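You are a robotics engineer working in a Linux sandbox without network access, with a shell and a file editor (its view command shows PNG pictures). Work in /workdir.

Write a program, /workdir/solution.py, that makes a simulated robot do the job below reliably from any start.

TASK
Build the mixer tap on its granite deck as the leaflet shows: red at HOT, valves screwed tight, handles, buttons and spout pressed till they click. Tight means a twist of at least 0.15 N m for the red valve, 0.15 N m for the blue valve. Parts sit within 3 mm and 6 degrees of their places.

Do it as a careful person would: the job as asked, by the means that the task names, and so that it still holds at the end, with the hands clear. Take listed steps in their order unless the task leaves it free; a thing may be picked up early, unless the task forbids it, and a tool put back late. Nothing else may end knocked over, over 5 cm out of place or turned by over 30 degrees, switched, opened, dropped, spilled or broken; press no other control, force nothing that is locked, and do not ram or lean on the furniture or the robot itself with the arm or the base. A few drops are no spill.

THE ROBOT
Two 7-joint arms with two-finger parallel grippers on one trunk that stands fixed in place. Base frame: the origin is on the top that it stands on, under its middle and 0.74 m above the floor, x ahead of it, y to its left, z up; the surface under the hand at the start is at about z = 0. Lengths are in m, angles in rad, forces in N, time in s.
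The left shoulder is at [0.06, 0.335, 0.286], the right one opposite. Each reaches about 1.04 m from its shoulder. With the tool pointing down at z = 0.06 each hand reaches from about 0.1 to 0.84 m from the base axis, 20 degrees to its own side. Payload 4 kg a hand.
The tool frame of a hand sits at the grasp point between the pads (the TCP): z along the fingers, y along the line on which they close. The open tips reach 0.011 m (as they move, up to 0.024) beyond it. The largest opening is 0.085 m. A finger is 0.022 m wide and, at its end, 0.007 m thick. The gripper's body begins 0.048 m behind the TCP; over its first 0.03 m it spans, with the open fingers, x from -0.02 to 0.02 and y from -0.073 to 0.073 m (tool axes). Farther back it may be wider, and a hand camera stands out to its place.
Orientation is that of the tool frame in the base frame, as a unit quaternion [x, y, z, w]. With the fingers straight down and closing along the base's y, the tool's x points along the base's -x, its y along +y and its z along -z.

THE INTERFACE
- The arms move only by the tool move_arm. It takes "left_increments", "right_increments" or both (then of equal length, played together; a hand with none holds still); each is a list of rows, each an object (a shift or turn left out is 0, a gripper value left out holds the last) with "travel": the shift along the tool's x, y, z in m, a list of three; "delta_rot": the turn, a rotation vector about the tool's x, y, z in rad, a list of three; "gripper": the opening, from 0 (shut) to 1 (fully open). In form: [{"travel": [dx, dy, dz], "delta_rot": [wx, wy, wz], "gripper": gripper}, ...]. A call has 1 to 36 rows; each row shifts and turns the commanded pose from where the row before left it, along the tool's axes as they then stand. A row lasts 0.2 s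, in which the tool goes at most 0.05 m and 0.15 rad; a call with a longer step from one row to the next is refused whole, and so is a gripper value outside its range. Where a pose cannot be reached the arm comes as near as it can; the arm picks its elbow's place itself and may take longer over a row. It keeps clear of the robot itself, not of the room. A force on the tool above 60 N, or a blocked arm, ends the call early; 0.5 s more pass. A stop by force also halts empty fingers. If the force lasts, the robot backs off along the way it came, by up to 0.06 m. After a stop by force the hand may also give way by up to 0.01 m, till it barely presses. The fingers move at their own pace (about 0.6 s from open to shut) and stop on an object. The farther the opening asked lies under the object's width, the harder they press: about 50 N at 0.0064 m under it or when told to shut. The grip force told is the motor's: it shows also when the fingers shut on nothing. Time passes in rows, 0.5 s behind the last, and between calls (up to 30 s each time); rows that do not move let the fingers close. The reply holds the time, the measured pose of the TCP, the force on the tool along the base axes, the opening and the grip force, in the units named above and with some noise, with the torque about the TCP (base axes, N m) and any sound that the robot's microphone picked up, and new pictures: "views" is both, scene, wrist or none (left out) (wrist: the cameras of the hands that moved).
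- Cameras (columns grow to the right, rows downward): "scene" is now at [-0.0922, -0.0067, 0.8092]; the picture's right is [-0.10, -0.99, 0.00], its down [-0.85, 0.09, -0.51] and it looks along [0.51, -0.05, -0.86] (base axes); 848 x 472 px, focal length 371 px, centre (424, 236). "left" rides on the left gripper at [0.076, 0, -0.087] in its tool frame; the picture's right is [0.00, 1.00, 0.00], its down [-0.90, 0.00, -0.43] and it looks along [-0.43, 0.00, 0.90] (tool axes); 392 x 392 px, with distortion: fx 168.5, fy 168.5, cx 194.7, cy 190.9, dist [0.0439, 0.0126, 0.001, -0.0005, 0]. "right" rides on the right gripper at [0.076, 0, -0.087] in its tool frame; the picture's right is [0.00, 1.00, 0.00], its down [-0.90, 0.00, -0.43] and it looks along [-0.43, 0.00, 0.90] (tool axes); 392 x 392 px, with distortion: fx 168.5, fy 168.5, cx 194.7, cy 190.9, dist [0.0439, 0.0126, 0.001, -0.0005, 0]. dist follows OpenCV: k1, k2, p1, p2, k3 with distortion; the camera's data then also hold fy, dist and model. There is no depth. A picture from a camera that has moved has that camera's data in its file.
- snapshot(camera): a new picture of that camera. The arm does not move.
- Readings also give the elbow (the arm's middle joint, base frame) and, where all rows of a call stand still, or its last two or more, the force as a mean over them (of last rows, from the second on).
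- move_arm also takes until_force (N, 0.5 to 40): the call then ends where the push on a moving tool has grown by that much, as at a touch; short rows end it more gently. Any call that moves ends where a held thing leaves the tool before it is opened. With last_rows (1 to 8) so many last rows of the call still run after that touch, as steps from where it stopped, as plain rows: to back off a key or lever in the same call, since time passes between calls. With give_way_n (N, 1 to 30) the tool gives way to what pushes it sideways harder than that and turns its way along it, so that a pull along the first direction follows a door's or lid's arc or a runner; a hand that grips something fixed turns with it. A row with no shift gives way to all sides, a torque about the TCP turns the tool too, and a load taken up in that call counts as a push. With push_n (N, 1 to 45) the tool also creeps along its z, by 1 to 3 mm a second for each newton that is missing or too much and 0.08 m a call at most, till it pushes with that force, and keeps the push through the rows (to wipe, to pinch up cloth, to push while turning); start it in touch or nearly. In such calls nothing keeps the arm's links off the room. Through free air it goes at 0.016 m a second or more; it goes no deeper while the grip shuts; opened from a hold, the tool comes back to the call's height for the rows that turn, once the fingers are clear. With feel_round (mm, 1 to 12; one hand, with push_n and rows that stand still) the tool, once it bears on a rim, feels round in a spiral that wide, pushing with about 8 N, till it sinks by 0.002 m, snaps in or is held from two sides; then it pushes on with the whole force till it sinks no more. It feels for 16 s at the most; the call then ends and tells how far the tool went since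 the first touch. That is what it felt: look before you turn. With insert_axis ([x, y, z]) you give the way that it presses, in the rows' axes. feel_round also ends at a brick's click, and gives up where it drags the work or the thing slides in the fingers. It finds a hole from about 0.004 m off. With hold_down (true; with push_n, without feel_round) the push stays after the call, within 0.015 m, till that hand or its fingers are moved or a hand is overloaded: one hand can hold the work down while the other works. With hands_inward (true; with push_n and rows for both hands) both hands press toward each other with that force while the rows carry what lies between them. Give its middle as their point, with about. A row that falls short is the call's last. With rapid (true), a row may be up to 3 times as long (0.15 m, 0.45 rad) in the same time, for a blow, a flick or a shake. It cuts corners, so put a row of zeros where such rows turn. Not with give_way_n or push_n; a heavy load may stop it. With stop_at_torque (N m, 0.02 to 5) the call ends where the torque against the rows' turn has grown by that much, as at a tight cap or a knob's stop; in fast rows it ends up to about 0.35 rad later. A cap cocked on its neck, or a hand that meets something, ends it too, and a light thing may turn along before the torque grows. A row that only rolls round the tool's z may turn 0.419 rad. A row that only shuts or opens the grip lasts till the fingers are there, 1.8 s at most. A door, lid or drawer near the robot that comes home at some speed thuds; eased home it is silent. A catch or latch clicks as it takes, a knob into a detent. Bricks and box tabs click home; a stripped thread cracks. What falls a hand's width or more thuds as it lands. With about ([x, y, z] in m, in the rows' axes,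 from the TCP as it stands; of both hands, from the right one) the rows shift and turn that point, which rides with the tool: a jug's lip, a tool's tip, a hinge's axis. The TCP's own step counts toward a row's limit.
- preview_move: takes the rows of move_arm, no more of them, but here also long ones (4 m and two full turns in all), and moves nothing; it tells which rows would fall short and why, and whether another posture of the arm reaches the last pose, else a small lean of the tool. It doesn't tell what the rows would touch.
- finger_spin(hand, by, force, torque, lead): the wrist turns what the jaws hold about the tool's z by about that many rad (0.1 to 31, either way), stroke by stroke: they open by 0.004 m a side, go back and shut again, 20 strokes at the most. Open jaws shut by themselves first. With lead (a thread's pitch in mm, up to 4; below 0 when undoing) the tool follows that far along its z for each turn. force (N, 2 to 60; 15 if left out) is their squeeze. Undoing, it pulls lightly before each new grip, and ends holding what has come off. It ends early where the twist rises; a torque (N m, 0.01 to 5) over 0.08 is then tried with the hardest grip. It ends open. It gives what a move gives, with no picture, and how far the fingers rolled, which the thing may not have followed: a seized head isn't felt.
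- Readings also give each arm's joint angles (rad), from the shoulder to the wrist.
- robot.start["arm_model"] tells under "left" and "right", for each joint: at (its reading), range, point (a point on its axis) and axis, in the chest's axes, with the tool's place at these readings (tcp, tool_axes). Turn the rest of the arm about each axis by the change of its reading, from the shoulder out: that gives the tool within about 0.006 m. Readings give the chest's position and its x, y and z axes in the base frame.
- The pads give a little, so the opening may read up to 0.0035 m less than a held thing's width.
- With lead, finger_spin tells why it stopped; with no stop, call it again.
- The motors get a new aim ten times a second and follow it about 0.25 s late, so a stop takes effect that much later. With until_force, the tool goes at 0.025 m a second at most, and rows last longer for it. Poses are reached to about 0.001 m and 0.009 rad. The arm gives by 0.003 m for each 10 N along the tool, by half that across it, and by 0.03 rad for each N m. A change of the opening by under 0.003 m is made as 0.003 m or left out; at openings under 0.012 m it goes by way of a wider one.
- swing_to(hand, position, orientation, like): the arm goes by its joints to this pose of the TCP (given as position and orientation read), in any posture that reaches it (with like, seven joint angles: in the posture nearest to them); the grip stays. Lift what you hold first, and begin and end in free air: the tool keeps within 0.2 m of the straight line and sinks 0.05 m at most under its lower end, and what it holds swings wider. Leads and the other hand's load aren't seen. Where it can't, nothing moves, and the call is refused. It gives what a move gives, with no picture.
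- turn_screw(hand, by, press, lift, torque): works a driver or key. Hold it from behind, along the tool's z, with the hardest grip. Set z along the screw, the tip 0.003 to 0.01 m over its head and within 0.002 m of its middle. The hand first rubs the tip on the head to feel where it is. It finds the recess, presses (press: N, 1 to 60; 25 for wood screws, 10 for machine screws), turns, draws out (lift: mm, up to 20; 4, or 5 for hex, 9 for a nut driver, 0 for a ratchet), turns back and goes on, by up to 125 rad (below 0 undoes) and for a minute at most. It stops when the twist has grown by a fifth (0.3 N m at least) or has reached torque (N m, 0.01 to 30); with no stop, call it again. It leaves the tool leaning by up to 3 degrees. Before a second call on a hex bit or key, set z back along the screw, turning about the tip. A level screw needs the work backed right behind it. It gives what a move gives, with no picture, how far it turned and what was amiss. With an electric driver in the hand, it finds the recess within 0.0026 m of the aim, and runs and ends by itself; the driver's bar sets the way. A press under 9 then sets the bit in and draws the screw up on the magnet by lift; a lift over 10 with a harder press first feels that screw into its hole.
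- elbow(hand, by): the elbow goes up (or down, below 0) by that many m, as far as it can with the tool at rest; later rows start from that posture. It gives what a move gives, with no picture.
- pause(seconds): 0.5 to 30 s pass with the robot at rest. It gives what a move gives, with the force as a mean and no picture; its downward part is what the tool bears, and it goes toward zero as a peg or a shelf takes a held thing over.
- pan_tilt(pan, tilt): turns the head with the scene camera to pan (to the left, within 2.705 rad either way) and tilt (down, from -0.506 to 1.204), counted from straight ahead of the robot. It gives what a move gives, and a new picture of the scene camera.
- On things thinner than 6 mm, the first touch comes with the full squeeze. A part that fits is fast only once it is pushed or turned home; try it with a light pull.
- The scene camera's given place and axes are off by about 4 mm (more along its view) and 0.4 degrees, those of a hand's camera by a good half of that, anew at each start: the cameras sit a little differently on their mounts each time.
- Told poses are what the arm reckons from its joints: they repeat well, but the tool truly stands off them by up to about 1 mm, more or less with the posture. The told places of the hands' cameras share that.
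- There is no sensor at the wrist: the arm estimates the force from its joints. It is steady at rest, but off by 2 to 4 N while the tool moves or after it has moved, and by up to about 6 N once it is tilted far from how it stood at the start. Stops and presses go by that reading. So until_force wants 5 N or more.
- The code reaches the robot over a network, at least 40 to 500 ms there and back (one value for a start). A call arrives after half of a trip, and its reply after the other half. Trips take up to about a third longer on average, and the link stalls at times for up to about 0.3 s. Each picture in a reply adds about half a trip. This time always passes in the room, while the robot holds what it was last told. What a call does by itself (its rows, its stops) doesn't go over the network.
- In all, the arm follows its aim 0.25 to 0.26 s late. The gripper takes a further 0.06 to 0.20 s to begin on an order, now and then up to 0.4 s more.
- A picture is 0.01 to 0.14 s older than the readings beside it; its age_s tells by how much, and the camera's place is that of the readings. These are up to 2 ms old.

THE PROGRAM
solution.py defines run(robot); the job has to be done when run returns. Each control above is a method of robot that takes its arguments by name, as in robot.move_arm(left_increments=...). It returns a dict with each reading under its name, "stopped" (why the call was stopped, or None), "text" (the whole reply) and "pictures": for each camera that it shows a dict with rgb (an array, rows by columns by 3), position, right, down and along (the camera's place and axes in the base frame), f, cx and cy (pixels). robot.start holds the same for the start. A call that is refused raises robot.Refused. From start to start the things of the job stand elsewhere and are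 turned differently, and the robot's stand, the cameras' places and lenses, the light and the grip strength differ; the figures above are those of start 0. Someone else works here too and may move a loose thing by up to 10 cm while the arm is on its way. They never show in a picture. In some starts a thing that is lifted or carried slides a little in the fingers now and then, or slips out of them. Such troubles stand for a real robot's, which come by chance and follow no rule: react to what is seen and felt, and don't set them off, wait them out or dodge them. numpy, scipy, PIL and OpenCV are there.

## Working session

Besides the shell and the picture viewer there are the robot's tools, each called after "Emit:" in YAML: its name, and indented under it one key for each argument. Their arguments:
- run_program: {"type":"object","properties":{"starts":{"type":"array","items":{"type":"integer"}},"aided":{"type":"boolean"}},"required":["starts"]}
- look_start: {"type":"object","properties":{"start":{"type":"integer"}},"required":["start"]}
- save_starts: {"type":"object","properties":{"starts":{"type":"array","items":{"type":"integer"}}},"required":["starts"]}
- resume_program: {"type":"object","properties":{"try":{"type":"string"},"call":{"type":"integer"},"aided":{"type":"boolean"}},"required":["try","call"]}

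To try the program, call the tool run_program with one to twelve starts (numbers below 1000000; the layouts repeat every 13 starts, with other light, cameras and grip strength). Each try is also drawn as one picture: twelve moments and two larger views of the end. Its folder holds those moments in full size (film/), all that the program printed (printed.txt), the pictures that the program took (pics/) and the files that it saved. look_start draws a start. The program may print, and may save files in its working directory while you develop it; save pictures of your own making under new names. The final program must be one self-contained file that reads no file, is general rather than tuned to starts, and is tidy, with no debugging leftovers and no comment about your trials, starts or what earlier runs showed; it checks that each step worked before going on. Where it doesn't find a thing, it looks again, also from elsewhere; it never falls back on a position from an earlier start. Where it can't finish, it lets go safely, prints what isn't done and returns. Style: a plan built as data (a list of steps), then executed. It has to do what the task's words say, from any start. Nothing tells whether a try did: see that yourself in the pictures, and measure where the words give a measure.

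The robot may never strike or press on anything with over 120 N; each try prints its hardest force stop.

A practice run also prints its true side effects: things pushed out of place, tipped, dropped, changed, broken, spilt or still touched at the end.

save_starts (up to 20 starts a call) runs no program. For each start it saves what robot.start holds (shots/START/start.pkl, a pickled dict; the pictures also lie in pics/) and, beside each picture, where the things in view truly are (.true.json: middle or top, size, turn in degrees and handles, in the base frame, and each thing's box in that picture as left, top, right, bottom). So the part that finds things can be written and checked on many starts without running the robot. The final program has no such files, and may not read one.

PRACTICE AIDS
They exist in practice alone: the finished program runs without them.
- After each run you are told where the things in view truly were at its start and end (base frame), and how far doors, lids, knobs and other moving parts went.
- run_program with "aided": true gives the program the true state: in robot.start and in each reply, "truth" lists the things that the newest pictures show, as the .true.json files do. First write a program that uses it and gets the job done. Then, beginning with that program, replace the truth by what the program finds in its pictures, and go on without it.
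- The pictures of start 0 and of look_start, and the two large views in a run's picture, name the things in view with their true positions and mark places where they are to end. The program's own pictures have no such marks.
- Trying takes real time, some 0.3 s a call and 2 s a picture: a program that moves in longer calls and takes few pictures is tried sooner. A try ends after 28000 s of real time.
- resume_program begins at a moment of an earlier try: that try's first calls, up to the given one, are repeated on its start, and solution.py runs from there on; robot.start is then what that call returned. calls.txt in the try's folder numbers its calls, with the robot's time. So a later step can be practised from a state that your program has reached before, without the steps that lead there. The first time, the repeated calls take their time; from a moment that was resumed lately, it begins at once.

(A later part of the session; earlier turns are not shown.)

View /workdir/runs/029_start44/film.png

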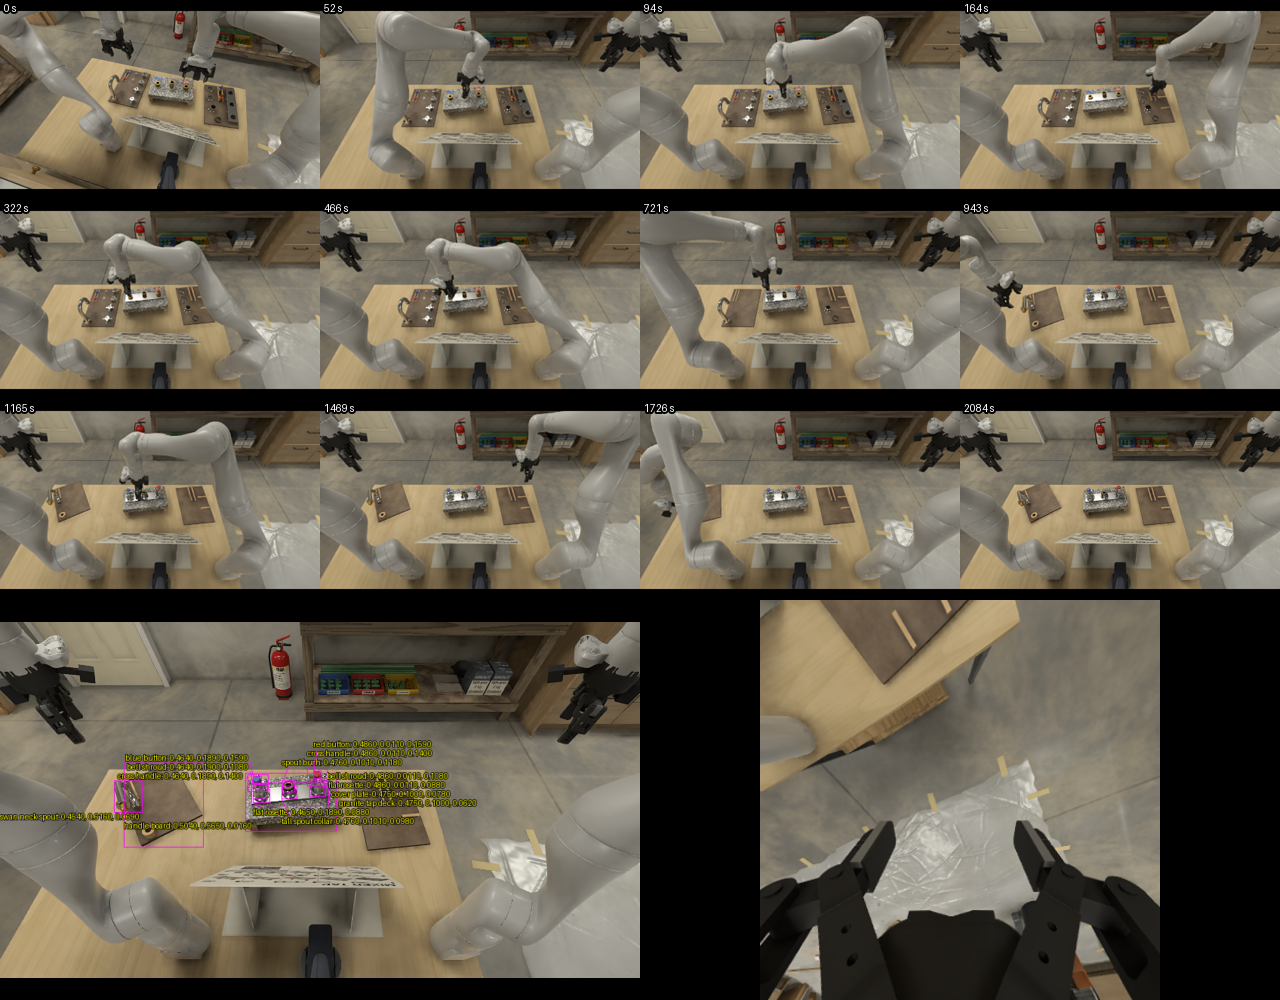

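```bash
cd /workdir; ls; wc -l dev/c*.py solution.py; cat dev/mk.sh dev/final.sh; ls runs | tail -20
```

```text
dev
pics
runs
shots
solution.py
start0
state
v
   497 dev/c1_vision.py
    66 dev/c1b_scene.py
   185 dev/c2_parts.py
   200 dev/c2b_stray.py
   227 dev/c3_hand.py
   825 dev/c4_job.py
   405 dev/c4_job_old.py
   107 dev/c9_run.py
    69 dev/cal0.py
    17 dev/crop.py
    16 dev/crop2.py
  2154 solution.py
  4768 total
#!/bin/bash
# mk.sh until
cd /workdir; cat dev/c1_vision.py dev/c2_parts.py dev/c1b_scene.py dev/c2b_stray.py dev/c3_hand.py dev/c4_job.py dev/spy.py dev/c9_run.py $2 > solution.py; echo "UNTIL = ${1:-16}" >> solution.py; python3 -c "import solution"
#!/bin/bash
# builds the clean solution.py
cd /workdir; cat dev/c1_vision.py dev/c2_parts.py dev/c1b_scene.py dev/c2b_stray.py dev/c3_hand.py dev/c4_job.py | grep -v '^ *note(' > solution.py; python3 -c "import solution"
024_start18
024_start20
024_start21
024_start23
024_start24
025_start18
026_start21
027_start26
027_start28
027_start31
027_start37
028_start39
028_start40
028_start41
028_start42
028_start43
028_start44
028_start50
028_start63
029_start44
```

```bash
cd /workdir; cat dev/c4_job.py | sed -n 1,420p
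```

```text
# ----------------------------------------------------------------------------------------------
# The plan, in the leaflet's order. Heights are those of a part's foot over the granite.
# ----------------------------------------------------------------------------------------------

@dataclass(eq=False)
class Step:
    kind: Kind
    socket: str
    entry: float  # where it meets what it goes on or into
    caught: float  # under which it can only be on its way there
    seat: float  # where it ends
    finish: str = "lay"
    proud: float = 0.0  # how far over its seat it stands before it is screwed or pressed home
    forces: tuple = ()  # with which it is pressed home while it is still held

    def __str__(self):
        return f"{self.kind.name} ({self.socket})"

    def frame(self, deck, height, turn=0.0):
        return deck @ upright((0, SOCKETS[self.socket], height), turn)


PLAN = [
    Step(PLATE, "middle", 0.05, 0.021, 0.0, "bed"),
    Step(RED_VALVE, "hot", 0.027, 0.0245, 0.015, "screw", 0.007),
    Step(BLUE_VALVE, "cold", 0.027, 0.0245, 0.015, "screw", 0.007),
    Step(ROSETTE, "hot", 0.071, 0.022, 0.01),
    Step(ROSETTE, "cold", 0.071, 0.022, 0.01),
    Step(SHROUD, "hot", 0.071, 0.034, 0.02),
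    Step(SHROUD, "cold", 0.071, 0.034, 0.02),
    Step(SLEEVE, "hot", 0.071, 0.063, 0.05),
    Step(SLEEVE, "cold", 0.071, 0.063, 0.05),
    Step(HANDLE, "hot", 0.071, 0.058, 0.05, "click", 0.0015, (26,)),
    Step(HANDLE, "cold", 0.071, 0.058, 0.05, "click", 0.0015, (26,)),
    Step(RED_BUTTON, "hot", 0.084, 0.081, 0.077, "click", 0.0015, (26,)),
    Step(BLUE_BUTTON, "cold", 0.084, 0.081, 0.077, "click", 0.0015, (26,)),
    Step(COLLAR, "middle", 0.05, 0.018, 0.01),
    Step(BUSH, "middle", 0.05, 0.045, 0.04),
    Step(SPOUT, "middle", 0.05, 0.042, 0.031, "click", 0.002, (26, 33, 40, 50)),
]

LAST_STEP = PLAN[-1]
THREAD_PITCH = 0.00175
TIGHT = 0.5  # N m
STROKE = 4 * np.pi / 3
HOVER = 0.01
ROOMY, SNUG = 0.016, 0.012  # by how much the fingers open wider than a part
GRIP_LEANS = (0, 0.08, -0.08, 0.16, -0.16, 0.25, -0.25, 0.35, -0.35)
REGRIP_LEANS = np.linspace(-0.75, 1.1, 16)
SWAYS = sorted(grid(pose((-0.0015, 0, 0)), 0.006, 0.0015, 0.0015).reshape(-1, 3), key=lambda sway: norm(sway * (1, 2, 0)))
SLIPS = sorted(grid(pose(), 0.0016, 0.0024, 0.0008).reshape(-1, 3), key=norm)[1:]
TRIES = 10
SURVEY_HALF = (0.19, 0.14)
SURVEY_SPOTS = ((0.09, -0.03), (-0.02, 0.04), (-0.07, -0.04))
DECK_COLUMNS = ([(x, y, 0, 0.026) for x in np.linspace(-0.06, 0.06, 4) for y in np.linspace(-0.12, 0.12, 7)]
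                + [(0, y, OUTER_RIM if y else MIDDLE_RIM, 0.0145) for y in SOCKETS.values()])
LEAFLET_COLUMNS = [(x, y, top, 0.028) for x, top in ((-0.215, 0.05), (-0.24, 0.12), (-0.28, 0.2), (-0.32, 0.27))
                   for y in np.linspace(-0.33, 0.24, 17)]  # it leans back, behind the row of mats and deck


class Setback(Exception):
    """Something went otherwise than planned; the step may be tried again."""


class Stuck(Exception):
    """The job can't go on."""


@dataclass
class Load:
    """A part in the fingers."""
    part: Part
    held: np.ndarray  # its frame in the tool frame
    width: float


def first(results):
    return next(filter(None, results), None)


def swung(held, foot):
    """The spout's frame in the tool frame once it has swung and slid in the fingers, so that its foot is at `foot`."""
    x, y, z = foot
    pads = carry(inverse(held), (0, 0, 0.012))[2]
    return held @ pose((0, 0, z + pads), (y / pads, -x / pads, 0)) @ pose((0, 0, -pads))


def span(kind, grasp):
    """How wide a part is between the fingers, with the tool at `grasp` on it."""
    endwise = min(abs(grasp[2, 1]), 1)
    return kind.width if endwise < 0.2 else kind.height * endwise + 2 * kind.bulk[0][3] * np.sqrt(1 - endwise ** 2)


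def fallen_grips(part, floor):
    """Grips on a fallen part that lies on the level `floor`, and how the hand can turn it with them.

    Held by its waist it can be stood up or laid down; held anyhow it can be moved as it lies (a tilt of None).
    Gives their cost, the tool's pose on the part, and the part's frame as it is set down over the origin.
    """
    kind, body, axis = part.kind, BODIES[part.kind], part.frame[:3, 2]
    yaws = list(top_heading(part.frame) + np.arange(12) * np.pi / 6)
    if abs(axis[2]) > 0.9:
        yaws += [yaw_of(part.frame) + yaw for yaw in kind.grip_yaws]
    choices = [(tilt, 0) for tilt in (0, body.lying)] + [(None, aside) for aside in (0, -0.005, 0.005)]
    for yaw, lean, (tilt, aside) in itertools.product(yaws, REGRIP_LEANS, choices):
        x, y, endwise = abs(heading(yaw + np.pi / 2) @ part.frame[:3, :3])
        if endwise < 0.2:
            point, fit = carry(part.frame, body.waist * UP), kind is not HANDLE or abs(x - y) < 0.35
        else:
            point, fit = part.middle, tilt is None and kind is not SPOUT
        tool = tool_down(point + aside * heading(yaw), yaw) @ pose(turn=(0, lean, 0))
        pitch = np.arctan2(np.cross(UP, axis) @ tool[:3, 1], axis[2])
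        landing_lean = lean if tilt is None else lean + np.copysign(tilt, pitch) - pitch
        if not (fit and REGRIP_LEANS[0] <= landing_lean <= REGRIP_LEANS[-1]) or tilt and axis[2] > -0.4:
            continue
        turned = tool_down((0, 0, 0), 0) @ pose(turn=(0, landing_lean, 0))
        landed = turned @ inverse(tool) @ part.frame
        lowest, tips = body.lowest(landed), 0.008 * tool[:3, 2]
        for up, room, slant in ((UP, tool[2, 3] - floor - 0.0015, lean),
                                (tool[:3, :3] @ turned[2, :3], 0.001 - lowest, landing_lean)):
            tips += max(0.011 * abs(np.sin(slant)) - tips @ up - room, 0) * up
        shallow = max(0.004 + tips[2] - 0.011 * abs(np.sin(lean)), 0)
        still_to_do = 0 if tilt == 0 else 4 if tilt else 8 + 100 * abs(aside) + 4 * endwise * np.hypot(x, y)
        cost = still_to_do + 600 * shallow + lean ** 2 + landing_lean ** 2 * (8 if kind is HANDLE and tilt == 0 else 1)
        grasp = inverse(part.frame) @ shifted(tool, tips)
        if span(kind, grasp) + SNUG < FULL_WIDTH:
            yield (cost, grasp @ pose((0, 0, -tip_depth(span(kind, grasp)))),
                   shifted(landed, -np.append(carry(landed, kind.middle)[:2], lowest)))


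class Job:
    def __init__(self, robot):
        self.robot = robot
        self.hands = [Hand(robot, side) for side in ("left", "right")]
        self.hand = self.load = self.deck = self.speckle = self.mats = self.facing = None
        self.first_view = self.first_columns = None  # the bench as it was at the start
        self.loose, self.done, self.stands = [], [], []
        self.trails = {step.kind: [] for step in PLAN}  # where a part of each kind was last known to be, latest first
        self.thwarted = []  # poses of the tool on the way to which the hand has met something unseen

    # ---- The room

    def head_view(self, pan=0.0):
        self.use(None)
        picture = self.robot.pan_tilt(pan=pan, tilt=0.95)["pictures"]["scene"]
        return View(picture, camera_frame(picture))

    def overview(self):
        for pan in (0.0, -0.3, 0.3):
            view = self.head_view(pan)
            deck = find_deck(view)
            mats = None if deck is None else find_mats(view, deck)
            if mats:
                return view, deck, mats
        raise Setback("the deck and the mats are not in sight")

    def known(self):
        return self.loose + [Part(step.kind, step.frame(self.deck, step.seat)) for step in self.done]

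    def columns(self, but=None):
        """All that a hand has to keep clear of."""
        cold, hot = (mat[:3, 3] for mat in self.mats)
        row = upright((cold + hot) / 2, np.arctan2(*(cold - hot)[:2] * (-1, 1)))
        return np.vstack([carry_columns(self.deck, DECK_COLUMNS), carry_columns(row, LEAFLET_COLUMNS)]
                         + self.stands + [part.columns for part in self.known() if part is not but])

    def around(self, step):
        """The columns that stand up round a socket."""
        columns = self.columns()
        apart = norm(columns[:, :2] - step.frame(self.deck, 0)[:2, 3], axis=1)
        return columns[(apart > 0.01) & (columns[:, 2] > self.deck[2, 3] + 0.012)]

    def outline(self, width=FULL_WIDTH, kind=None, held=None):
        if self.load:
            width, kind, held = self.hand.width, self.load.part.kind, self.load.held
        if kind is None:
            return hand_outline(width)
        load = carry_columns(held, np.vstack([kind.feet, kind.bulk]))
        load[:, 2] += load[:, 3] * np.sin(tilt_of(held))
        return np.vstack([hand_outline(width), load])

    # ---- Moving about

    def use(self, hand):
        """Work with one hand, the other parked. A hand's camera is calibrated when it is first needed."""
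        if self.hand not in (None, hand):
            self.hand.park()
        self.hand = hand
        if hand and not hand.calibrated:
            self.learn_deck()

    def hand_for(self, *frames):
        def strain(hand):
            spans = [norm(frame[:2, 3] - hand.shoulder[:2]) for frame in frames]
            return max(max(spans) - 0.62, 0.3 - min(spans), 0) + 0.05 * (hand is not self.hand)
        return min(self.hands, key=strain)

    def approach(self, goal, but=None, width=None, **options):
        """Go to a pose: briskly as long as there is room to spare, and the rest of the way by touch."""
        hand, outline, columns = self.hand, self.outline(width or self.hand.width), self.columns(but)
        roomy = lifted_clear(goal, outline, columns, 0.006)
        way = hand.route(roomy, outline, columns, low=bool(self.load))
        if roomy[2, 3] > goal[2, 3]:
            if hand.move(*way, width=width) and not hand.move(goal, step=0.005, until_force=12):
                self.give_up_on(goal)
            way = []
        hand.move(*way, width=width, **options)

    def give_up_on(self, tool):
        self.thwarted.append(tool)
        self.hand.rise(0.05)
        raise Setback("the hand met something on its way down")

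    def look_from(self, *choices, width=None):
        """A view from the first of these poses that the arm can get to, raised where it has to be."""
        outline, columns = self.outline(), self.columns()
        for tool in choices:
            tool = lifted_clear(self.hand.in_reach(lifted_clear(tool, outline, columns)), outline, columns)
            way = self.hand.route(tool, outline, columns)
            if abs(self.hand.roll(tool)) < ROLL_RANGE and self.hand.can_follow(way):
                return self.hand.look(*way, width=width)
        raise Setback("the arm can't get to where it has to look from")

    def look_down(self, spot, yaw, z=0.2):
        """A view with the camera over a spot, headed as nearly along `yaw` as the arm allows."""
        yaws = yaw + np.array([0, np.pi, 0.6, -0.6, 1.2, -1.2, 1.8, -1.8])
        return self.look_from(*(tool_down((*(spot + CAMERA_BEHIND * heading(turned))[:2], z), turned) for turned in yaws),
                              width=None if self.load else FULL_WIDTH)

    # ---- The deck

    def learn_deck(self):
        hand = self.hand
        views = []
        for y, z, yaw, tilt in ((0.04, 0.2, 0, (0, 0)), (0.09, 0.08, 0, (0, 0)), (-0.09, 0.08, 0, (0, 0)),
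                                (0, 0.08, -0.5, (0, 0)), (0, 0.08, 0.5, (0, 0)), (0, 0.08, 1.5, (0, 0)),
                                (0, 0.095, 0.5, (0.3, 0)), (0, 0.095, 0, (-0.3, 0)), (0, 0.095, 0, (0, 0.3)),
                                (0, 0.095, 0, (0, -0.3))):
            tools = [self.deck @ tool_down((0, y * hand.sign, z), hand.sign * (side + yaw)) @ pose(turn=(*tilt, 0))
                     for side in (np.pi / 2, -np.pi / 2)]
            views.append(self.look_from(*tools, width=FULL_WIDTH))
        found = calibrate(views, hand.mount, self.deck)
        if found is None:
            self.deck = raised_to(self.overview()[1], self.deck[2, 3])
            raise Setback("the views of the granite don't agree")
        hand.mount, deck = found
        if self.speckle is None:
            fit, speckle = map_deck([view.with_mount(hand.mount) for view in views], deck)
            note("deck", show(fit.frame), round(fit.support, 2))
            if fit.support < 0.35:
                raise Setback("the deck's sockets are not seen")
            self.deck, self.speckle = fit.frame, speckle
        hand.calibrated = True

    def sight_deck(self, view):
        """Set the deck where a view shows it. Tells how far that is from where it was thought to be."""
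        for within in (0.006, 0.03):
            seen = register(view, self.deck, self.speckle, within)
            if seen is not None:
                note("deck", show(inverse(self.deck) @ seen))
                before, self.deck = self.deck, raised_to(seen, self.deck[2, 3])
                return norm(carry(before, (0, 0.1, 0)) - carry(self.deck, (0, 0.1, 0)))
        return None

    def seek_deck(self):
        hand = self.hand
        for _ in range(2):
            if self.sight_deck(self.look_down(self.deck[:3, 3], yaw_of(hand.aim), 0.24)) is not None:
                return
            self.deck = raised_to(self.overview()[1], self.deck[2, 3])
            self.use(hand)
        raise Setback("the deck is not found")

    # ---- Finding the parts

    def missing(self):
        kinds = [step.kind for step in PLAN if step not in self.done]
        for part in self.loose:
            kinds.remove(part.kind)
        return kinds

    def lose(self, part, frame):
        self.loose = [other for other in self.loose if other is not part]
        middle = carry(frame, part.kind.middle)
        self.trails[part.kind] = [middle] + [point for point in self.trails[part.kind][:1] if norm((point - middle)[:2]) > 0.04]

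    def survey(self, area):
        self.use(self.hand_for(area, self.deck))
        outward = np.copysign(1, carry(inverse(self.deck), area[:3, 3])[1])
        return [self.look_down(carry(area, (x, y * outward, 0)), yaw_of(area) + outward * np.pi / 2)
                for x, y in SURVEY_SPOTS]

    def prepare(self):
        for hand in self.hands:
            hand.park()
        self.first_view, deck, self.mats = self.overview()
        if self.speckle is None:
            self.deck = deck
        self.loose = []
        guesses = [part for mat in self.mats for part in guess_parts(self.survey(mat), mat, SURVEY_HALF, self.missing())]
        self.loose = choose_parts(guesses, self.missing(), [])
        self.stands = [(*part.frame[:2, 3], 0.031, 0.02) for part in self.loose if part.kind is SPOUT]
        self.first_columns = self.columns()
        note("found", [(p.kind.name, mm(p.frame[:2, 3]).round().tolist(), round(float(p.score), 2)) for p in self.loose], "missing", [k.name for k in self.missing()])

    def study(self, kind, spot, centred=False):
        """A part near a spot on the bench or the deck, from close views all round; None if there is none."""
        self.use(self.hand_for(pose(spot), self.deck))
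        outline, columns, views = self.outline(), self.columns(), []
        height = np.clip(kind.height, 0.03, 0.06) + 0.04
        for yaws in self.hand.bearing(spot) + np.add.outer((-2.0, -0.7, 0.7, 2.0), (0, 0.4, -0.4)):
            tools = [lifted_clear(tool_down(spot - 0.02 * heading(yaw) + height * UP, yaw), outline, columns) for yaw in yaws]
            tools.sort(key=lambda tool: hidden(carry(tool, self.hand.mount[:3, 3]), spot + [0.03 * UP], columns)[0])
            with suppress(Setback):
                views.append(self.look_from(*tools, width=FULL_WIDTH).whole())
        stubs = carry(self.deck, [(0, y, z) for y in SOCKETS.values() for z in (0.012, 0.024, 0.036)])
        taken = np.vstack([stubs, *(part.middle for part in self.known())])
        part = find_resting(views, spot, kind, taken) if len(views) > 1 else None
        note("study", mm(spot), len(views), part and (round(part.score, 2), round(np.degrees(tilt_of(part.frame))), mm(part.middle), truth_note(self, kind, part.frame)))
        if part and not centred and part.score > 0.7 * BODIES[kind].clear and norm((part.middle - spot)[:2]) > 0.03:
            return self.study(kind, self.ground(part.middle), True)
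        return part if part and part.score > BODIES[kind].clear else None

    def search_area(self, kind, area):
        """A part that stands or lies in an area of the bench, or on the deck; None if there is none."""
        views, on_deck = self.survey(area), area[2, 3] > MAT_TOP
        levels = np.add(self.deck[2, 3], (0, PLATE.height)) if on_deck else (None, MAT_TOP, 0.0)
        standing = choose_parts(guess_parts(views, area, SURVEY_HALF, [kind], levels), [kind], self.known())
        if kind is PLATE:
            return find_slanted_plate(views, area) or first(standing)
        if standing and kind is SPOUT:
            return standing[0]
        if on_deck:
            spots = list(carry(self.deck, [(x, y, 0) for x in (-0.045, 0.045) for y in SOCKETS.values()]))
        else:
            spots = odd_spots(views, area, SURVEY_HALF, self.columns(), min(kind.width, 0.03))
        spots = [self.ground(part.middle) for part in standing] + spots
        note("spots", mm(area[:3, 3]), [(mm(p.middle), round(p.score, 2)) for p in standing], [mm(p) for p in spots])
        return first(self.study(kind, spot) for spot in spots)

    def ground(self, point):
        """The point of the deck or the bench under a point."""
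        over_deck = (abs(carry(inverse(self.deck), point)[:2]) < DECK_HALF).all()
        return np.append(point[:2], self.deck[2, 3] * over_deck)

    def likely_spots(self, kind):
        """Where a missing part was last, and then where the head sees something new."""
        trail = [self.ground(point) for point in self.trails[kind]]
        yield from trail
        spots = new_spots(self.first_view, self.head_view(), np.vstack([self.first_columns, self.columns()]))
        note("new", [mm(spot) for spot in spots])
        yield from sorted(spots, key=lambda spot: norm(spot - (trail or [0])[0]))[:4]

    def search(self, kind):
        """A part that is not where it was, looked for from where it was last outward."""
        if kind not in (PLATE, SPOUT) and (part := first(self.study(kind, spot) for spot in self.likely_spots(kind))):
            return part
        beside_deck = [raised_to(self.deck @ upright((x, y, 0), np.pi / 2 * bool(x)), 0)
                       for x, y in ((0, -0.2), (0, 0.2), (-0.15, 0), (0.17, 0))]
        areas = self.mats + [self.deck] + beside_deck + [mat @ pose((0, y, 0)) for mat in self.mats for y in (-0.15, 0.15)]
        if self.trails[kind]:
            last = self.ground(self.trails[kind][0])
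            areas.sort(key=lambda area: norm(area[:2, 3] - last[:2]))
            if not last[2]:
                areas.insert(0, upright(last, yaw_of(self.deck)))
        for area in areas + [area @ upright((0, 0, 0), 0.6) for area in areas[:5]]:
            with suppress(Setback):
                if part := self.search_area(kind, area):
                    return part
        raise Stuck(f"the {kind.name}: it is not found")

    def recover(self, kind):
        """Find a missing part. If it stands level, it is set on the level that it has to be on."""
        part = self.search(kind)
        if kind not in (PLATE, SPOUT) and tilt_of(part.frame) < LEVEL_WITHIN:
            level = min((0, MAT_TOP, kind.stored), key=lambda level: abs(level - part.frame[2, 3]))
            part.frame = upright(part.frame[:3, 3], yaw_of(part.frame))
            if abs(level - part.frame[2, 3]) < 0.003:
                part.frame[2, 3] = level
        self.loose.append(part)

    def ready(self, part):
        """Whether a part can be taken straight to its place."""
        if part.kind in (PLATE, SPOUT):
            return part.kind is PLATE or tilt_of(part.frame) < LEVEL_WITHIN
        return tilt_of(part.frame) < LEVEL_WITHIN and part.frame[2, 3] < self.deck[2, 3] / 2

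    def inspect(self, part, grasp):
        """Set a part's frame from close views, ending with the open fingers over it. Tells whether it is there."""
        kind, hand = part.kind, self.hand
        if kind is SPOUT:
            middle = carry(part.frame, (ARCH_RADIUS, 0, 0))
            views = [self.look_down(middle + side * 0.07 * part.frame[:3, 1], yaw_of(part.frame) - side * np.pi / 2,
                                    part.frame[2, 3] + 0.178).whole() for side in (-1, 1)]
            spread, reaches = SPOUT_SPREAD, (0.004, 0.002, 0.0012, 0.0008)
        else:
            views = [self.look_from(*(raised_to(part.frame @ grasp @ pose((x, y, 0)), 0.1 + part.frame[2, 3])
                                      for x, y in ((-0.06, 0.03), (-0.06, -0.03), (0, 0.05), (0, -0.05))))]
            aslant = (0.002, 0.02, 0.02) if tilt_of(part.frame) > 0.001 else (0.0003, 0, 0)
            spread, reaches = (0.005, 0.005, *aslant, 0.05 if kind.marks else 0), (0.003, 0.002, 0.0012, 0.0008)
        fit = fit_edges(views, part.frame, kind.edges, spread, reaches)
        note("A", show(inverse(part.frame) @ fit.frame), round(fit.support, 2))
        if fit.support < 0.27:
            return False
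        part.frame = fit.frame
        hover = shifted(part.frame @ grasp, (kind.height - kind.tips + HOVER) * UP)
        self.approach(hover, part, kind.width + ROOMY, still=1, views="wrist")
        views.append(hand.view().whole())
        last = fit_edges(views[-1:], part.frame, kind.edges, np.minimum(spread, 0.002))
        fit = fit_edges(views, part.frame, kind.edges, np.minimum(spread, (0.002,) * 3 + (0.02,) * 3))
        note("B", show(inverse(part.frame) @ last.frame), round(last.support, 2), "AB", show(inverse(part.frame) @ fit.frame), round(fit.support, 2))
        part.frame = fit.frame
        return last.support > 0.2

    # ---- Choosing how to carry a part

    def misgiving(self, tool):
        return 3 * sum(norm(tool - tried) < 0.4 for tried in self.thwarted)
```

```bash
cd /workdir; cat dev/c4_job.py | sed -n 420,830p
```

```text
        return 3 * sum(norm(tool - tried) < 0.4 for tried in self.thwarted)

    def transfers(self, part, step):
        """Ways to take a part to its place: their cost, the hand, the tool's pose on the part, the part's new frame."""
        kind = part.kind
        others, round_socket = self.columns(but=part), self.around(step)
        outline = hand_outline(kind.width + ROOMY)
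        for hand, yaw, lean in itertools.product(self.hands, kind.grip_yaws, GRIP_LEANS):
            grasp = leaning((0, 0, kind.tips + 0.011 * abs(lean)), yaw, lean, kind.width)
            taking = hand.strain(part.frame @ grasp, outline, others, kind.height - kind.tips + HOVER)
            if taking == np.inf:
                continue
            turns = np.linspace(0, 2 * np.pi, kind.symmetry or 12, endpoint=False)
            placing, turn = min((hand.strain(step.frame(self.deck, step.seat, turn) @ grasp, outline, round_socket,
                                             step.entry - step.seat + HOVER) + 0.4 * np.cos(turn + yaw) ** 2, turn)
                                for turn in turns)
            cost = taking + placing + 4 * abs(lean) + self.misgiving(part.frame @ grasp)
            yield cost, hand, grasp, step.frame(self.deck, step.seat, turn)

    def landings(self, kind, landed, spots):
        """Frames in which to set a part down that is turned like `landed`, each with its cost. The spout stands only in its socket."""
        yaws = np.arange(12) * np.pi / 6
        if kind is SPOUT and tilt_of(landed) < 0.3:
            return [(0, LAST_STEP.frame(self.deck, LAST_STEP.seat, yaw)) for yaw in yaws]
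        size = max(np.hypot(x, y) + radius for x, y, _, radius in Part(kind, landed).columns)
        return [(60 * max(size + 0.025 - room, 0), upright(spot, yaw) @ landed) for spot, room in spots for yaw in yaws]

    def regrips(self, part, spots):
        """Ways to set a fallen part down upright, or else in the open, in the form of `transfers`."""
        kind, others = part.kind, self.columns(but=part)
        waist = BODIES[kind].waist * UP
        floor = max(BODIES[kind].lowest(part.frame), MAT_TOP * on_mat(carry(part.frame, waist), self.mats, 0.008))

        def strain(hand, tool, width):
            return hand.strain(tool, hand_outline(width + SNUG), others, 0.05)

        picks = [(cost + strain(hand, part.frame @ grasp, span(kind, grasp)) + self.misgiving(part.frame @ grasp), hand, grasp, landed)
                 for cost, grasp, landed in fallen_grips(part, floor) for hand in self.hands]
        for cost, hand, grasp, landed in sorted((pick for pick in picks if pick[0] < np.inf), key=lambda pick: pick[0])[:24]:
            for cramped, frame in self.landings(kind, landed, spots):
                total = cost + cramped + strain(hand, frame @ grasp, span(kind, grasp))
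                if total < np.inf and tilt_of(frame) > 0.3:
                    yaw = top_heading(frame) if frame[2, 2] > -0.9 else yaw_of(frame @ grasp)
                    total += min(sum(strain(hand, leaning(carry(frame, waist), yaw + turn, lean, kind.width), kind.width)
                                     for lean in (0.9, -0.65)) for turn in (0, np.pi))
                yield total + norm(frame[:3, 3] - part.middle), hand, grasp, frame

    def choose(self, part, ways):
        """The best of the ways to carry a part that the arm can follow."""
        def cost(way):
            return way[0] + 0.4 * (way[1] is not self.hand) + 1.0 * (not way[1].calibrated)

        columns = self.columns(but=part)
        for strain, hand, grasp, frame in sorted((way for way in ways if way[0] < np.inf), key=cost)[:40]:
            self.use(hand)
            taken, outline = part.frame @ grasp, self.outline(span(part.kind, grasp), part.kind, inverse(grasp))
            there = hand.route(taken, self.outline(), columns)
            if hand.can_follow(there + hand.route(frame @ grasp, outline, columns, taken, low=True)):
                note("plan", hand.side, "cost", round(strain, 2), "lean", round(taken[2, 0], 2), round((frame @ grasp)[2, 0], 2), "to tilt", round(np.degrees(tilt_of(frame))), mm(frame[:3, 3]), "room", mm(clearance(taken, hand_outline(part.kind.width + ROOMY), columns)))
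                return grasp, frame
        raise Setback(f"no hand can carry the {part.kind.name}")

    # ---- Handling

    def holds(self):
        return abs(self.hand.width - self.load.width) < 0.003

    def close_on(self, part, grasp):
        hand, goal = self.hand, part.frame @ grasp
        self.lose(part, part.frame)
        if hand.steer(shifted(goal, 0.004 * UP), step=0.005, until_force=10):
            hand.steer(goal)
        elif (hand.tool - goal)[2, 3] > 0.006:
            self.give_up_on(goal)
        held = inverse(hand.tool) @ part.frame
        hand.grip(0)
        self.load = Load(part, shifted(held, (0, -carry(held, grasp[2, 3] * UP)[1], 0)), hand.width)
        if abs(hand.width - part.kind.width) > 0.005 if self.ready(part) else hand.width < 0.005:
            self.thwarted.append(goal)
            self.let_go()
            raise Setback("the fingers did not close on it as they should")

    def take(self, part, grasp):
        self.close_on(part, grasp)
        self.hand.rise(0.03)
        if not self.holds():
            raise Setback("it slipped in the fingers")

    def let_go(self, rise=0.05):
        hand, kind, held = self.hand, self.load.part.kind, self.load.held
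        self.load = None
        hand.grip(max(hand.width, kind.width) + ROOMY)
        if kind is SPOUT:
            hand.move(hand.aim @ pose((0, 0, -0.08 * (abs(held[1, 1]) < 0.7))), step=0.015)
            hand.grip(FULL_WIDTH)
        hand.rise(max(kind.height - kind.tips + HOVER + 0.01, rise), still=1, views="wrist")

    def set_down(self, frame):
        """Stand the held part at a frame, by touch. Where it then rests is left to be seen."""
        hand, part = self.hand, self.load.part
        tool = frame @ inverse(self.load.held)
        if hand.width > 0.003:
            with suppress(Setback):
                self.approach(shifted(tool, 0.03 * UP))
        if hand.width > 0.003:
            hand.steer(shifted(tool, -0.003 * UP), step=0.004, until_force=5)
        self.lose(part, hand.tool @ self.load.held)
        self.let_go()

    def put_back(self):
        self.set_down(self.load.part.frame)

    def turn_up(self, part):
        """Bring a fallen part a step nearer to standing in the open."""
        self.lose(part, part.frame)
        grasp, frame = self.choose(part, self.regrips(part, bare_spots(self.head_view(), self.mats)))
        self.approach(shifted(part.frame @ grasp, 0.05 * UP), width=span(part.kind, grasp) + SNUG)
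        self.take(part, grasp)
        if part.kind is not SPOUT or tilt_of(frame) > 0.3:
            return self.set_down(frame)
        turn = yaw_of(inverse(self.deck) @ frame)
        if not self.insert(LAST_STEP, turn):
            raise Setback("it slipped out of the fingers")
        self.let_go()
        self.loose.append(Part(SPOUT, LAST_STEP.frame(self.deck, LAST_STEP.seat + LAST_STEP.proud, turn) @ SPOUT_LEAN))

    def next_part(self, kind):
        """A part of a kind that is ready to be taken. All missing parts are found first, as they may be in the way."""
        for _ in range(6):
            for missing in sorted(self.missing(), key=lambda kind: -kind.height):
                self.recover(missing)
            part = max((part for part in self.loose if part.kind is kind),
                       key=lambda part: (not self.ready(part), carry(inverse(self.deck), part.middle)[0]))
            if self.ready(part):
                return part
            self.turn_up(part)
        raise Setback("it does not stay upright")

    def fetch(self, step):
        """Take a part for a step in hand. Tells how it is to be turned in its place."""
        part = self.next_part(step.kind)
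        if step.kind is SPOUT:
            for hand in self.hands:
                if not hand.calibrated:
                    self.use(hand)
        grasp, frame = self.choose(part, self.transfers(part, step))
        turn = yaw_of(inverse(self.deck) @ frame)
        if not self.inspect(part, grasp):
            self.lose(part, part.frame)
            raise Setback("it is not where it was")
        note("truth", truth_note(self, step.kind, part.frame))
        self.take(part, grasp)
        return turn

    # ---- Fitting

    def height(self):
        """That of the held part's foot over the granite."""
        return (self.hand.tool @ self.load.held)[2, 3] - self.deck[2, 3]

    def other_hand(self):
        return next(hand for hand in self.hands if hand is not self.hand)

    def watch_spigot(self, step):
        """Show the spout to the other hand's camera, which sees how it hangs in the fingers."""
        hand, other, load = self.hand, self.other_hand(), self.load
        shown = hand.in_reach(step.frame(self.deck, 0.16) @ inverse(load.held))
        self.approach(shown)
        for lean, aside in itertools.product((1.25, 1.05, 0.85), (0.45, 0.3, 0.15, 0.6, 0)):
            yaw = other.sign * (np.pi / 2 - aside)
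            watching = self.deck @ tool_down(0.13 * heading(yaw) + 0.115 * UP, yaw) @ pose(turn=(0, lean, 0))
            way = [other.in_reach(shifted(watching @ pose((0, 0, -0.05)), 0.1 * UP)), watching]
            if other.reaches(watching) and other.can_follow(way):
                break
        else:
            note("no watch")
            return
        view = other.look(*way, width=FULL_WIDTH)
        other.move(way[0])
        other.park()
        deck, frame = register(view, self.deck, self.speckle), hand.tool @ load.held
        foot = find_spigot(view if deck is None else view.moved(self.deck @ inverse(deck)), frame)
        note("watch", lean, aside, None if deck is None else show(inverse(self.deck) @ deck), None if foot is None else mm(carry(inverse(frame), foot)), truth_note(self, SPOUT, frame))
        if foot is not None:
            load.held = swung(load.held, carry(inverse(frame), foot) * (1, 0, 1))

    def hover(self, step, turn):
        """Bring the held part over its place, with the deck in sight. Tells whether it is still held."""
        hand = self.hand
        for _ in range(4):
            self.approach(self.holding_at(step, step.entry + HOVER, turn), still=1, views="wrist")
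            if not self.holds():
                return False
            moved = self.sight_deck(hand.view())
            if moved is None:
                self.seek_deck()
            elif moved < 0.004:
                return True
        raise Setback("the deck is not where it is looked for")

    def holding_at(self, step, height, turn):
        return step.frame(self.deck, height, turn) @ inverse(self.load.held)

    def lower(self, step, turn):
        """Lower the held part on its place until it touches. Tells whether it has gone in."""
        self.hand.steer(self.holding_at(step, step.entry + 0.002, turn), step=0.005)
        self.hand.steer(self.holding_at(step, step.entry + 0.001, turn))
        if step.kind is not PLATE or self.jiggle(step, turn):
            self.hand.steer(self.holding_at(step, step.seat - 0.004, turn), step=0.004, until_force=6)
        note("foot", mm(self.height()))
        return self.height() < step.caught

    def jiggle(self, step, turn):
        """Twist the plate to and fro as it comes down on the outer sockets. Tells whether it got that far."""
        self.hand.steer(self.holding_at(step, OUTER_RIM + 0.003, turn), step=0.004, until_force=6)
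        if self.height() > OUTER_RIM + 0.008:
            return False
        off = self.hand.aim[:3, 3] - self.hand.tool[:3, 3]
        return self.hand.move(*(shifted(self.holding_at(step, OUTER_RIM + 0.002 - 0.0002 * row, turn + 0.02 * np.sin(row * np.pi / 3)),
                                        off + 0.0005 * heading(0.45 * row)) for row in range(1, 37)))

    def feel_in(self, step, turn):
        """Feel for the way in. The plate and the spout would swing in the fingers if they rubbed, so they are dabbed on."""
        if step.kind not in (PLATE, SPOUT):
            self.hand.push(10, 3, feel_round=5)
            note("felt", mm(self.height()))
            return self.height() < step.caught
        held = self.load.held
        if step.kind is PLATE:
            guesses = [held @ pose(slip) for slip in SLIPS]
        else:
            guesses = [swung(held, (x, y, z) if abs(held[1, 1]) > 0.7 else (y, x, z)) for x, y, z in SWAYS]
        for guess in guesses:
            self.load.held = guess
            if self.lower(step, turn):
                note("felt", mm((inverse(held) @ guess)[:3, 3]))
                return True
        self.load.held = held
        return False

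    def insert(self, step, turn):
        """Bring the held part into its place. Tells whether it stayed in the fingers on the way."""
        for _ in range(3):
            if step.kind is SPOUT and self.ready(self.load.part) and self.hover(step, turn):
                self.watch_spigot(step)
            if not self.hover(step, turn):
                return False
            if self.lower(step, turn) or self.feel_in(step, turn):
                return self.holds()
            self.hand.rise(step.entry + HOVER - self.height())
        raise Setback("it does not go into its place")

    def press(self, step, force, along=0.0):
        """Press on a part in its place with the fingertips. Tells how far over its seat it then stands."""
        hand, kind = self.hand, step.kind
        opening, level = kind.shoulder
        turn = self.facing
        lean = -0.5 * np.cos(turn) if kind is SPOUT else 0

        def tips_at(height):
            tips = carry(step.frame(self.deck, height + level + 0.01 * abs(lean)), (0, along, 0))
            return leaning(tips, yaw_of(self.deck) + turn, lean, opening)

        near = tips_at(step.caught + 0.004 + 0.15 * abs(along))
        back = near @ pose((0, 0, -max(kind.height - level, step.entry - step.caught - level, 0) - HOVER))
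        self.approach(back, width=opening + 0.03 * (kind is SPOUT))
        hand.move(near, step=0.005, until_force=12)
        hand.grip(opening)
        hand.steer(tips_at(step.seat - 0.004), step=0.003, until_force=6)
        note("touched", mm((hand.tool - tips_at(0))[2, 3]))
        hand.bear(force)
        proud = (hand.tool - tips_at(step.seat))[2, 3]
        note("pressed", mm(proud))
        hand.move(near, width=opening + 0.03 * (kind is SPOUT))
        hand.move(back, step=0.015)
        return proud

    def seen_in_place(self, step):
        view = self.hand.view()
        self.sight_deck(view)
        spread = (0.0005, 0.0005, 0.002, 0, 0, 0.05 if step.kind.marks else 0)
        fit = fit_edges([view.whole()], step.frame(self.deck, step.seat + step.proud), step.kind.edges, spread)
        note("seen", round(fit.support, 2))
        return fit.support > 0.22

    def place(self, step):
        """Bring a part to its place and leave it there. Tells how far over its seat it stands."""
        turn = self.fetch(step)
        hand, hand.heard = self.hand, ""
        arrived = self.insert(step, turn)
        self.facing = yaw_of(hand.tool) - yaw_of(self.deck)
        if not arrived:
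            fell = hand.width < 0.003
            self.put_back()
            if fell and self.seen_in_place(step) and (proud := self.press(step, 8)) > -0.004:
                return proud
            raise Setback("it slipped out of the fingers")
        for force in step.forces:
            if "snap" not in hand.heard:
                hand.bear(force)
        proud = self.height() - step.seat
        note("proud", mm(proud))
        self.let_go(0)
        if not self.seen_in_place(step) and (proud := self.press(step, 8)) < -0.006:
            raise Setback("it is not in its place")
        return proud

    def lay(self, step, proud):
        for force in (14, 20, 26):
            if proud > 0.002:
                proud = self.press(step, force)
        if proud > 0.002:
            raise Setback("it does not lie down")

    def bed(self, step, proud):
        """See that the plate lies right down at both ends. Where it has wedged aslant, level it and lower it anew."""
        if proud < 0.002:
            return
        hot, cold = (self.press(step, 12, SOCKETS[end]) for end in ("hot", "cold"))
        if max(hot, cold) < 0.002:
            return
        part = Part(PLATE, step.frame(self.deck, (hot + cold) / 2) @ pose(turn=((cold - hot) / (2 * SOCKETS["cold"]), 0, 0)))
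        grasp, _ = self.choose(part, self.transfers(part, step))
        self.approach(shifted(part.frame @ grasp, 0.05 * UP), width=PLATE.width + ROOMY)
        self.close_on(part, grasp)
        self.hand.steer(self.holding_at(step, max(hot, cold), 0), step=0.002, until_force=20)
        if self.jiggle(step, 0):
            self.hand.steer(self.holding_at(step, -0.004, 0), step=0.004, until_force=6)
        self.facing = yaw_of(self.hand.tool) - yaw_of(self.deck)
        self.let_go(0)
        raise Setback("it does not lie down")

    def click(self, step, _):
        for force in (34, 40, 50):
            if "snap" not in self.hand.heard:
                self.press(step, force)
        if "snap" not in self.hand.heard:
            raise Setback("it does not click")

    def screw(self, step, _):
        kind = step.kind
        opening, above = kind.width + ROOMY, kind.height - kind.tips + HOVER

        def stroke_start(hand, turned):
            height = max(step.seat + step.proud - THREAD_PITCH * turned / (2 * np.pi), step.seat)
            tcp = step.frame(self.deck, height + kind.tips + tip_depth(kind.width))[:3, 3]
            return tool_down(tcp, hand.bearing(tcp) + STROKE / 2)

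        self.use(min(self.hands, key=lambda hand: (not hand.reaches(stroke_start(hand, 0)), hand is not self.hand)))
        hand, turned = self.hand, 0.0
        over = hand.in_reach(shifted(stroke_start(hand, 0), above * UP))
        self.approach(over, width=opening)
        for _ in range(12):
            start = stroke_start(hand, turned)
            hand.move(*hand.route(start, self.outline(opening), self.around(step)), step=0.015)
            hand.steer(start)
            reply = hand.control("finger_spin", by=STROKE, force=15, torque=TIGHT, lead=THREAD_PITCH * 1000)
            turned += reply["fingers rolled"]
            hand.grip(opening)
            if reply["stopped"]:
                break
        note("turned", round(turned, 1))
        hand.rise(above)
        self.facing = hand.bearing(hand.tool[:3, 3]) - yaw_of(self.deck)
        if "torque" not in (reply["stopped"] or ""):
            raise Setback("it does not come tight")
        if turned * THREAD_PITCH / (2 * np.pi) < step.proud - 0.001 and self.press(step, 8) > 0.002:
            raise Setback("it is tight before it is home")

    # ---- Seeing it through

    def persist(self, aim, action, *arguments):
        """Try an action until it works, each time with empty hands."""
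        for _ in range(TRIES):
            try:
                if self.load:
                    self.put_back()
                return action(*arguments)
            except (Setback, self.robot.Refused, ValueError) as setback:
                note("SETBACK", setback if isinstance(setback, Setback) else "Error " + traceback.format_exc())
                trouble = setback
        raise Stuck(f"{aim}: {trouble}")

    def carry_out(self, step):
        self.thwarted = []
        proud = self.persist(step, self.place, step)
        self.persist(step, getattr(self, step.finish), step, proud)
        self.done.append(step)

    def withdraw(self):
        with suppress(Stuck):
            self.persist("taking the hands away", self.use, None)


def run(robot):
    job = Job(robot)
    try:
        job.persist("finding the deck and the parts", job.prepare)
        for step in PLAN:
            job.carry_out(step)
        print("The tap is built.")
    except Stuck as trouble:
        print(f"Stopped at {trouble}.")
        print("Not done:", ", ".join(str(step) for step in PLAN if step not in job.done))
    finally:
        job.withdraw()
```

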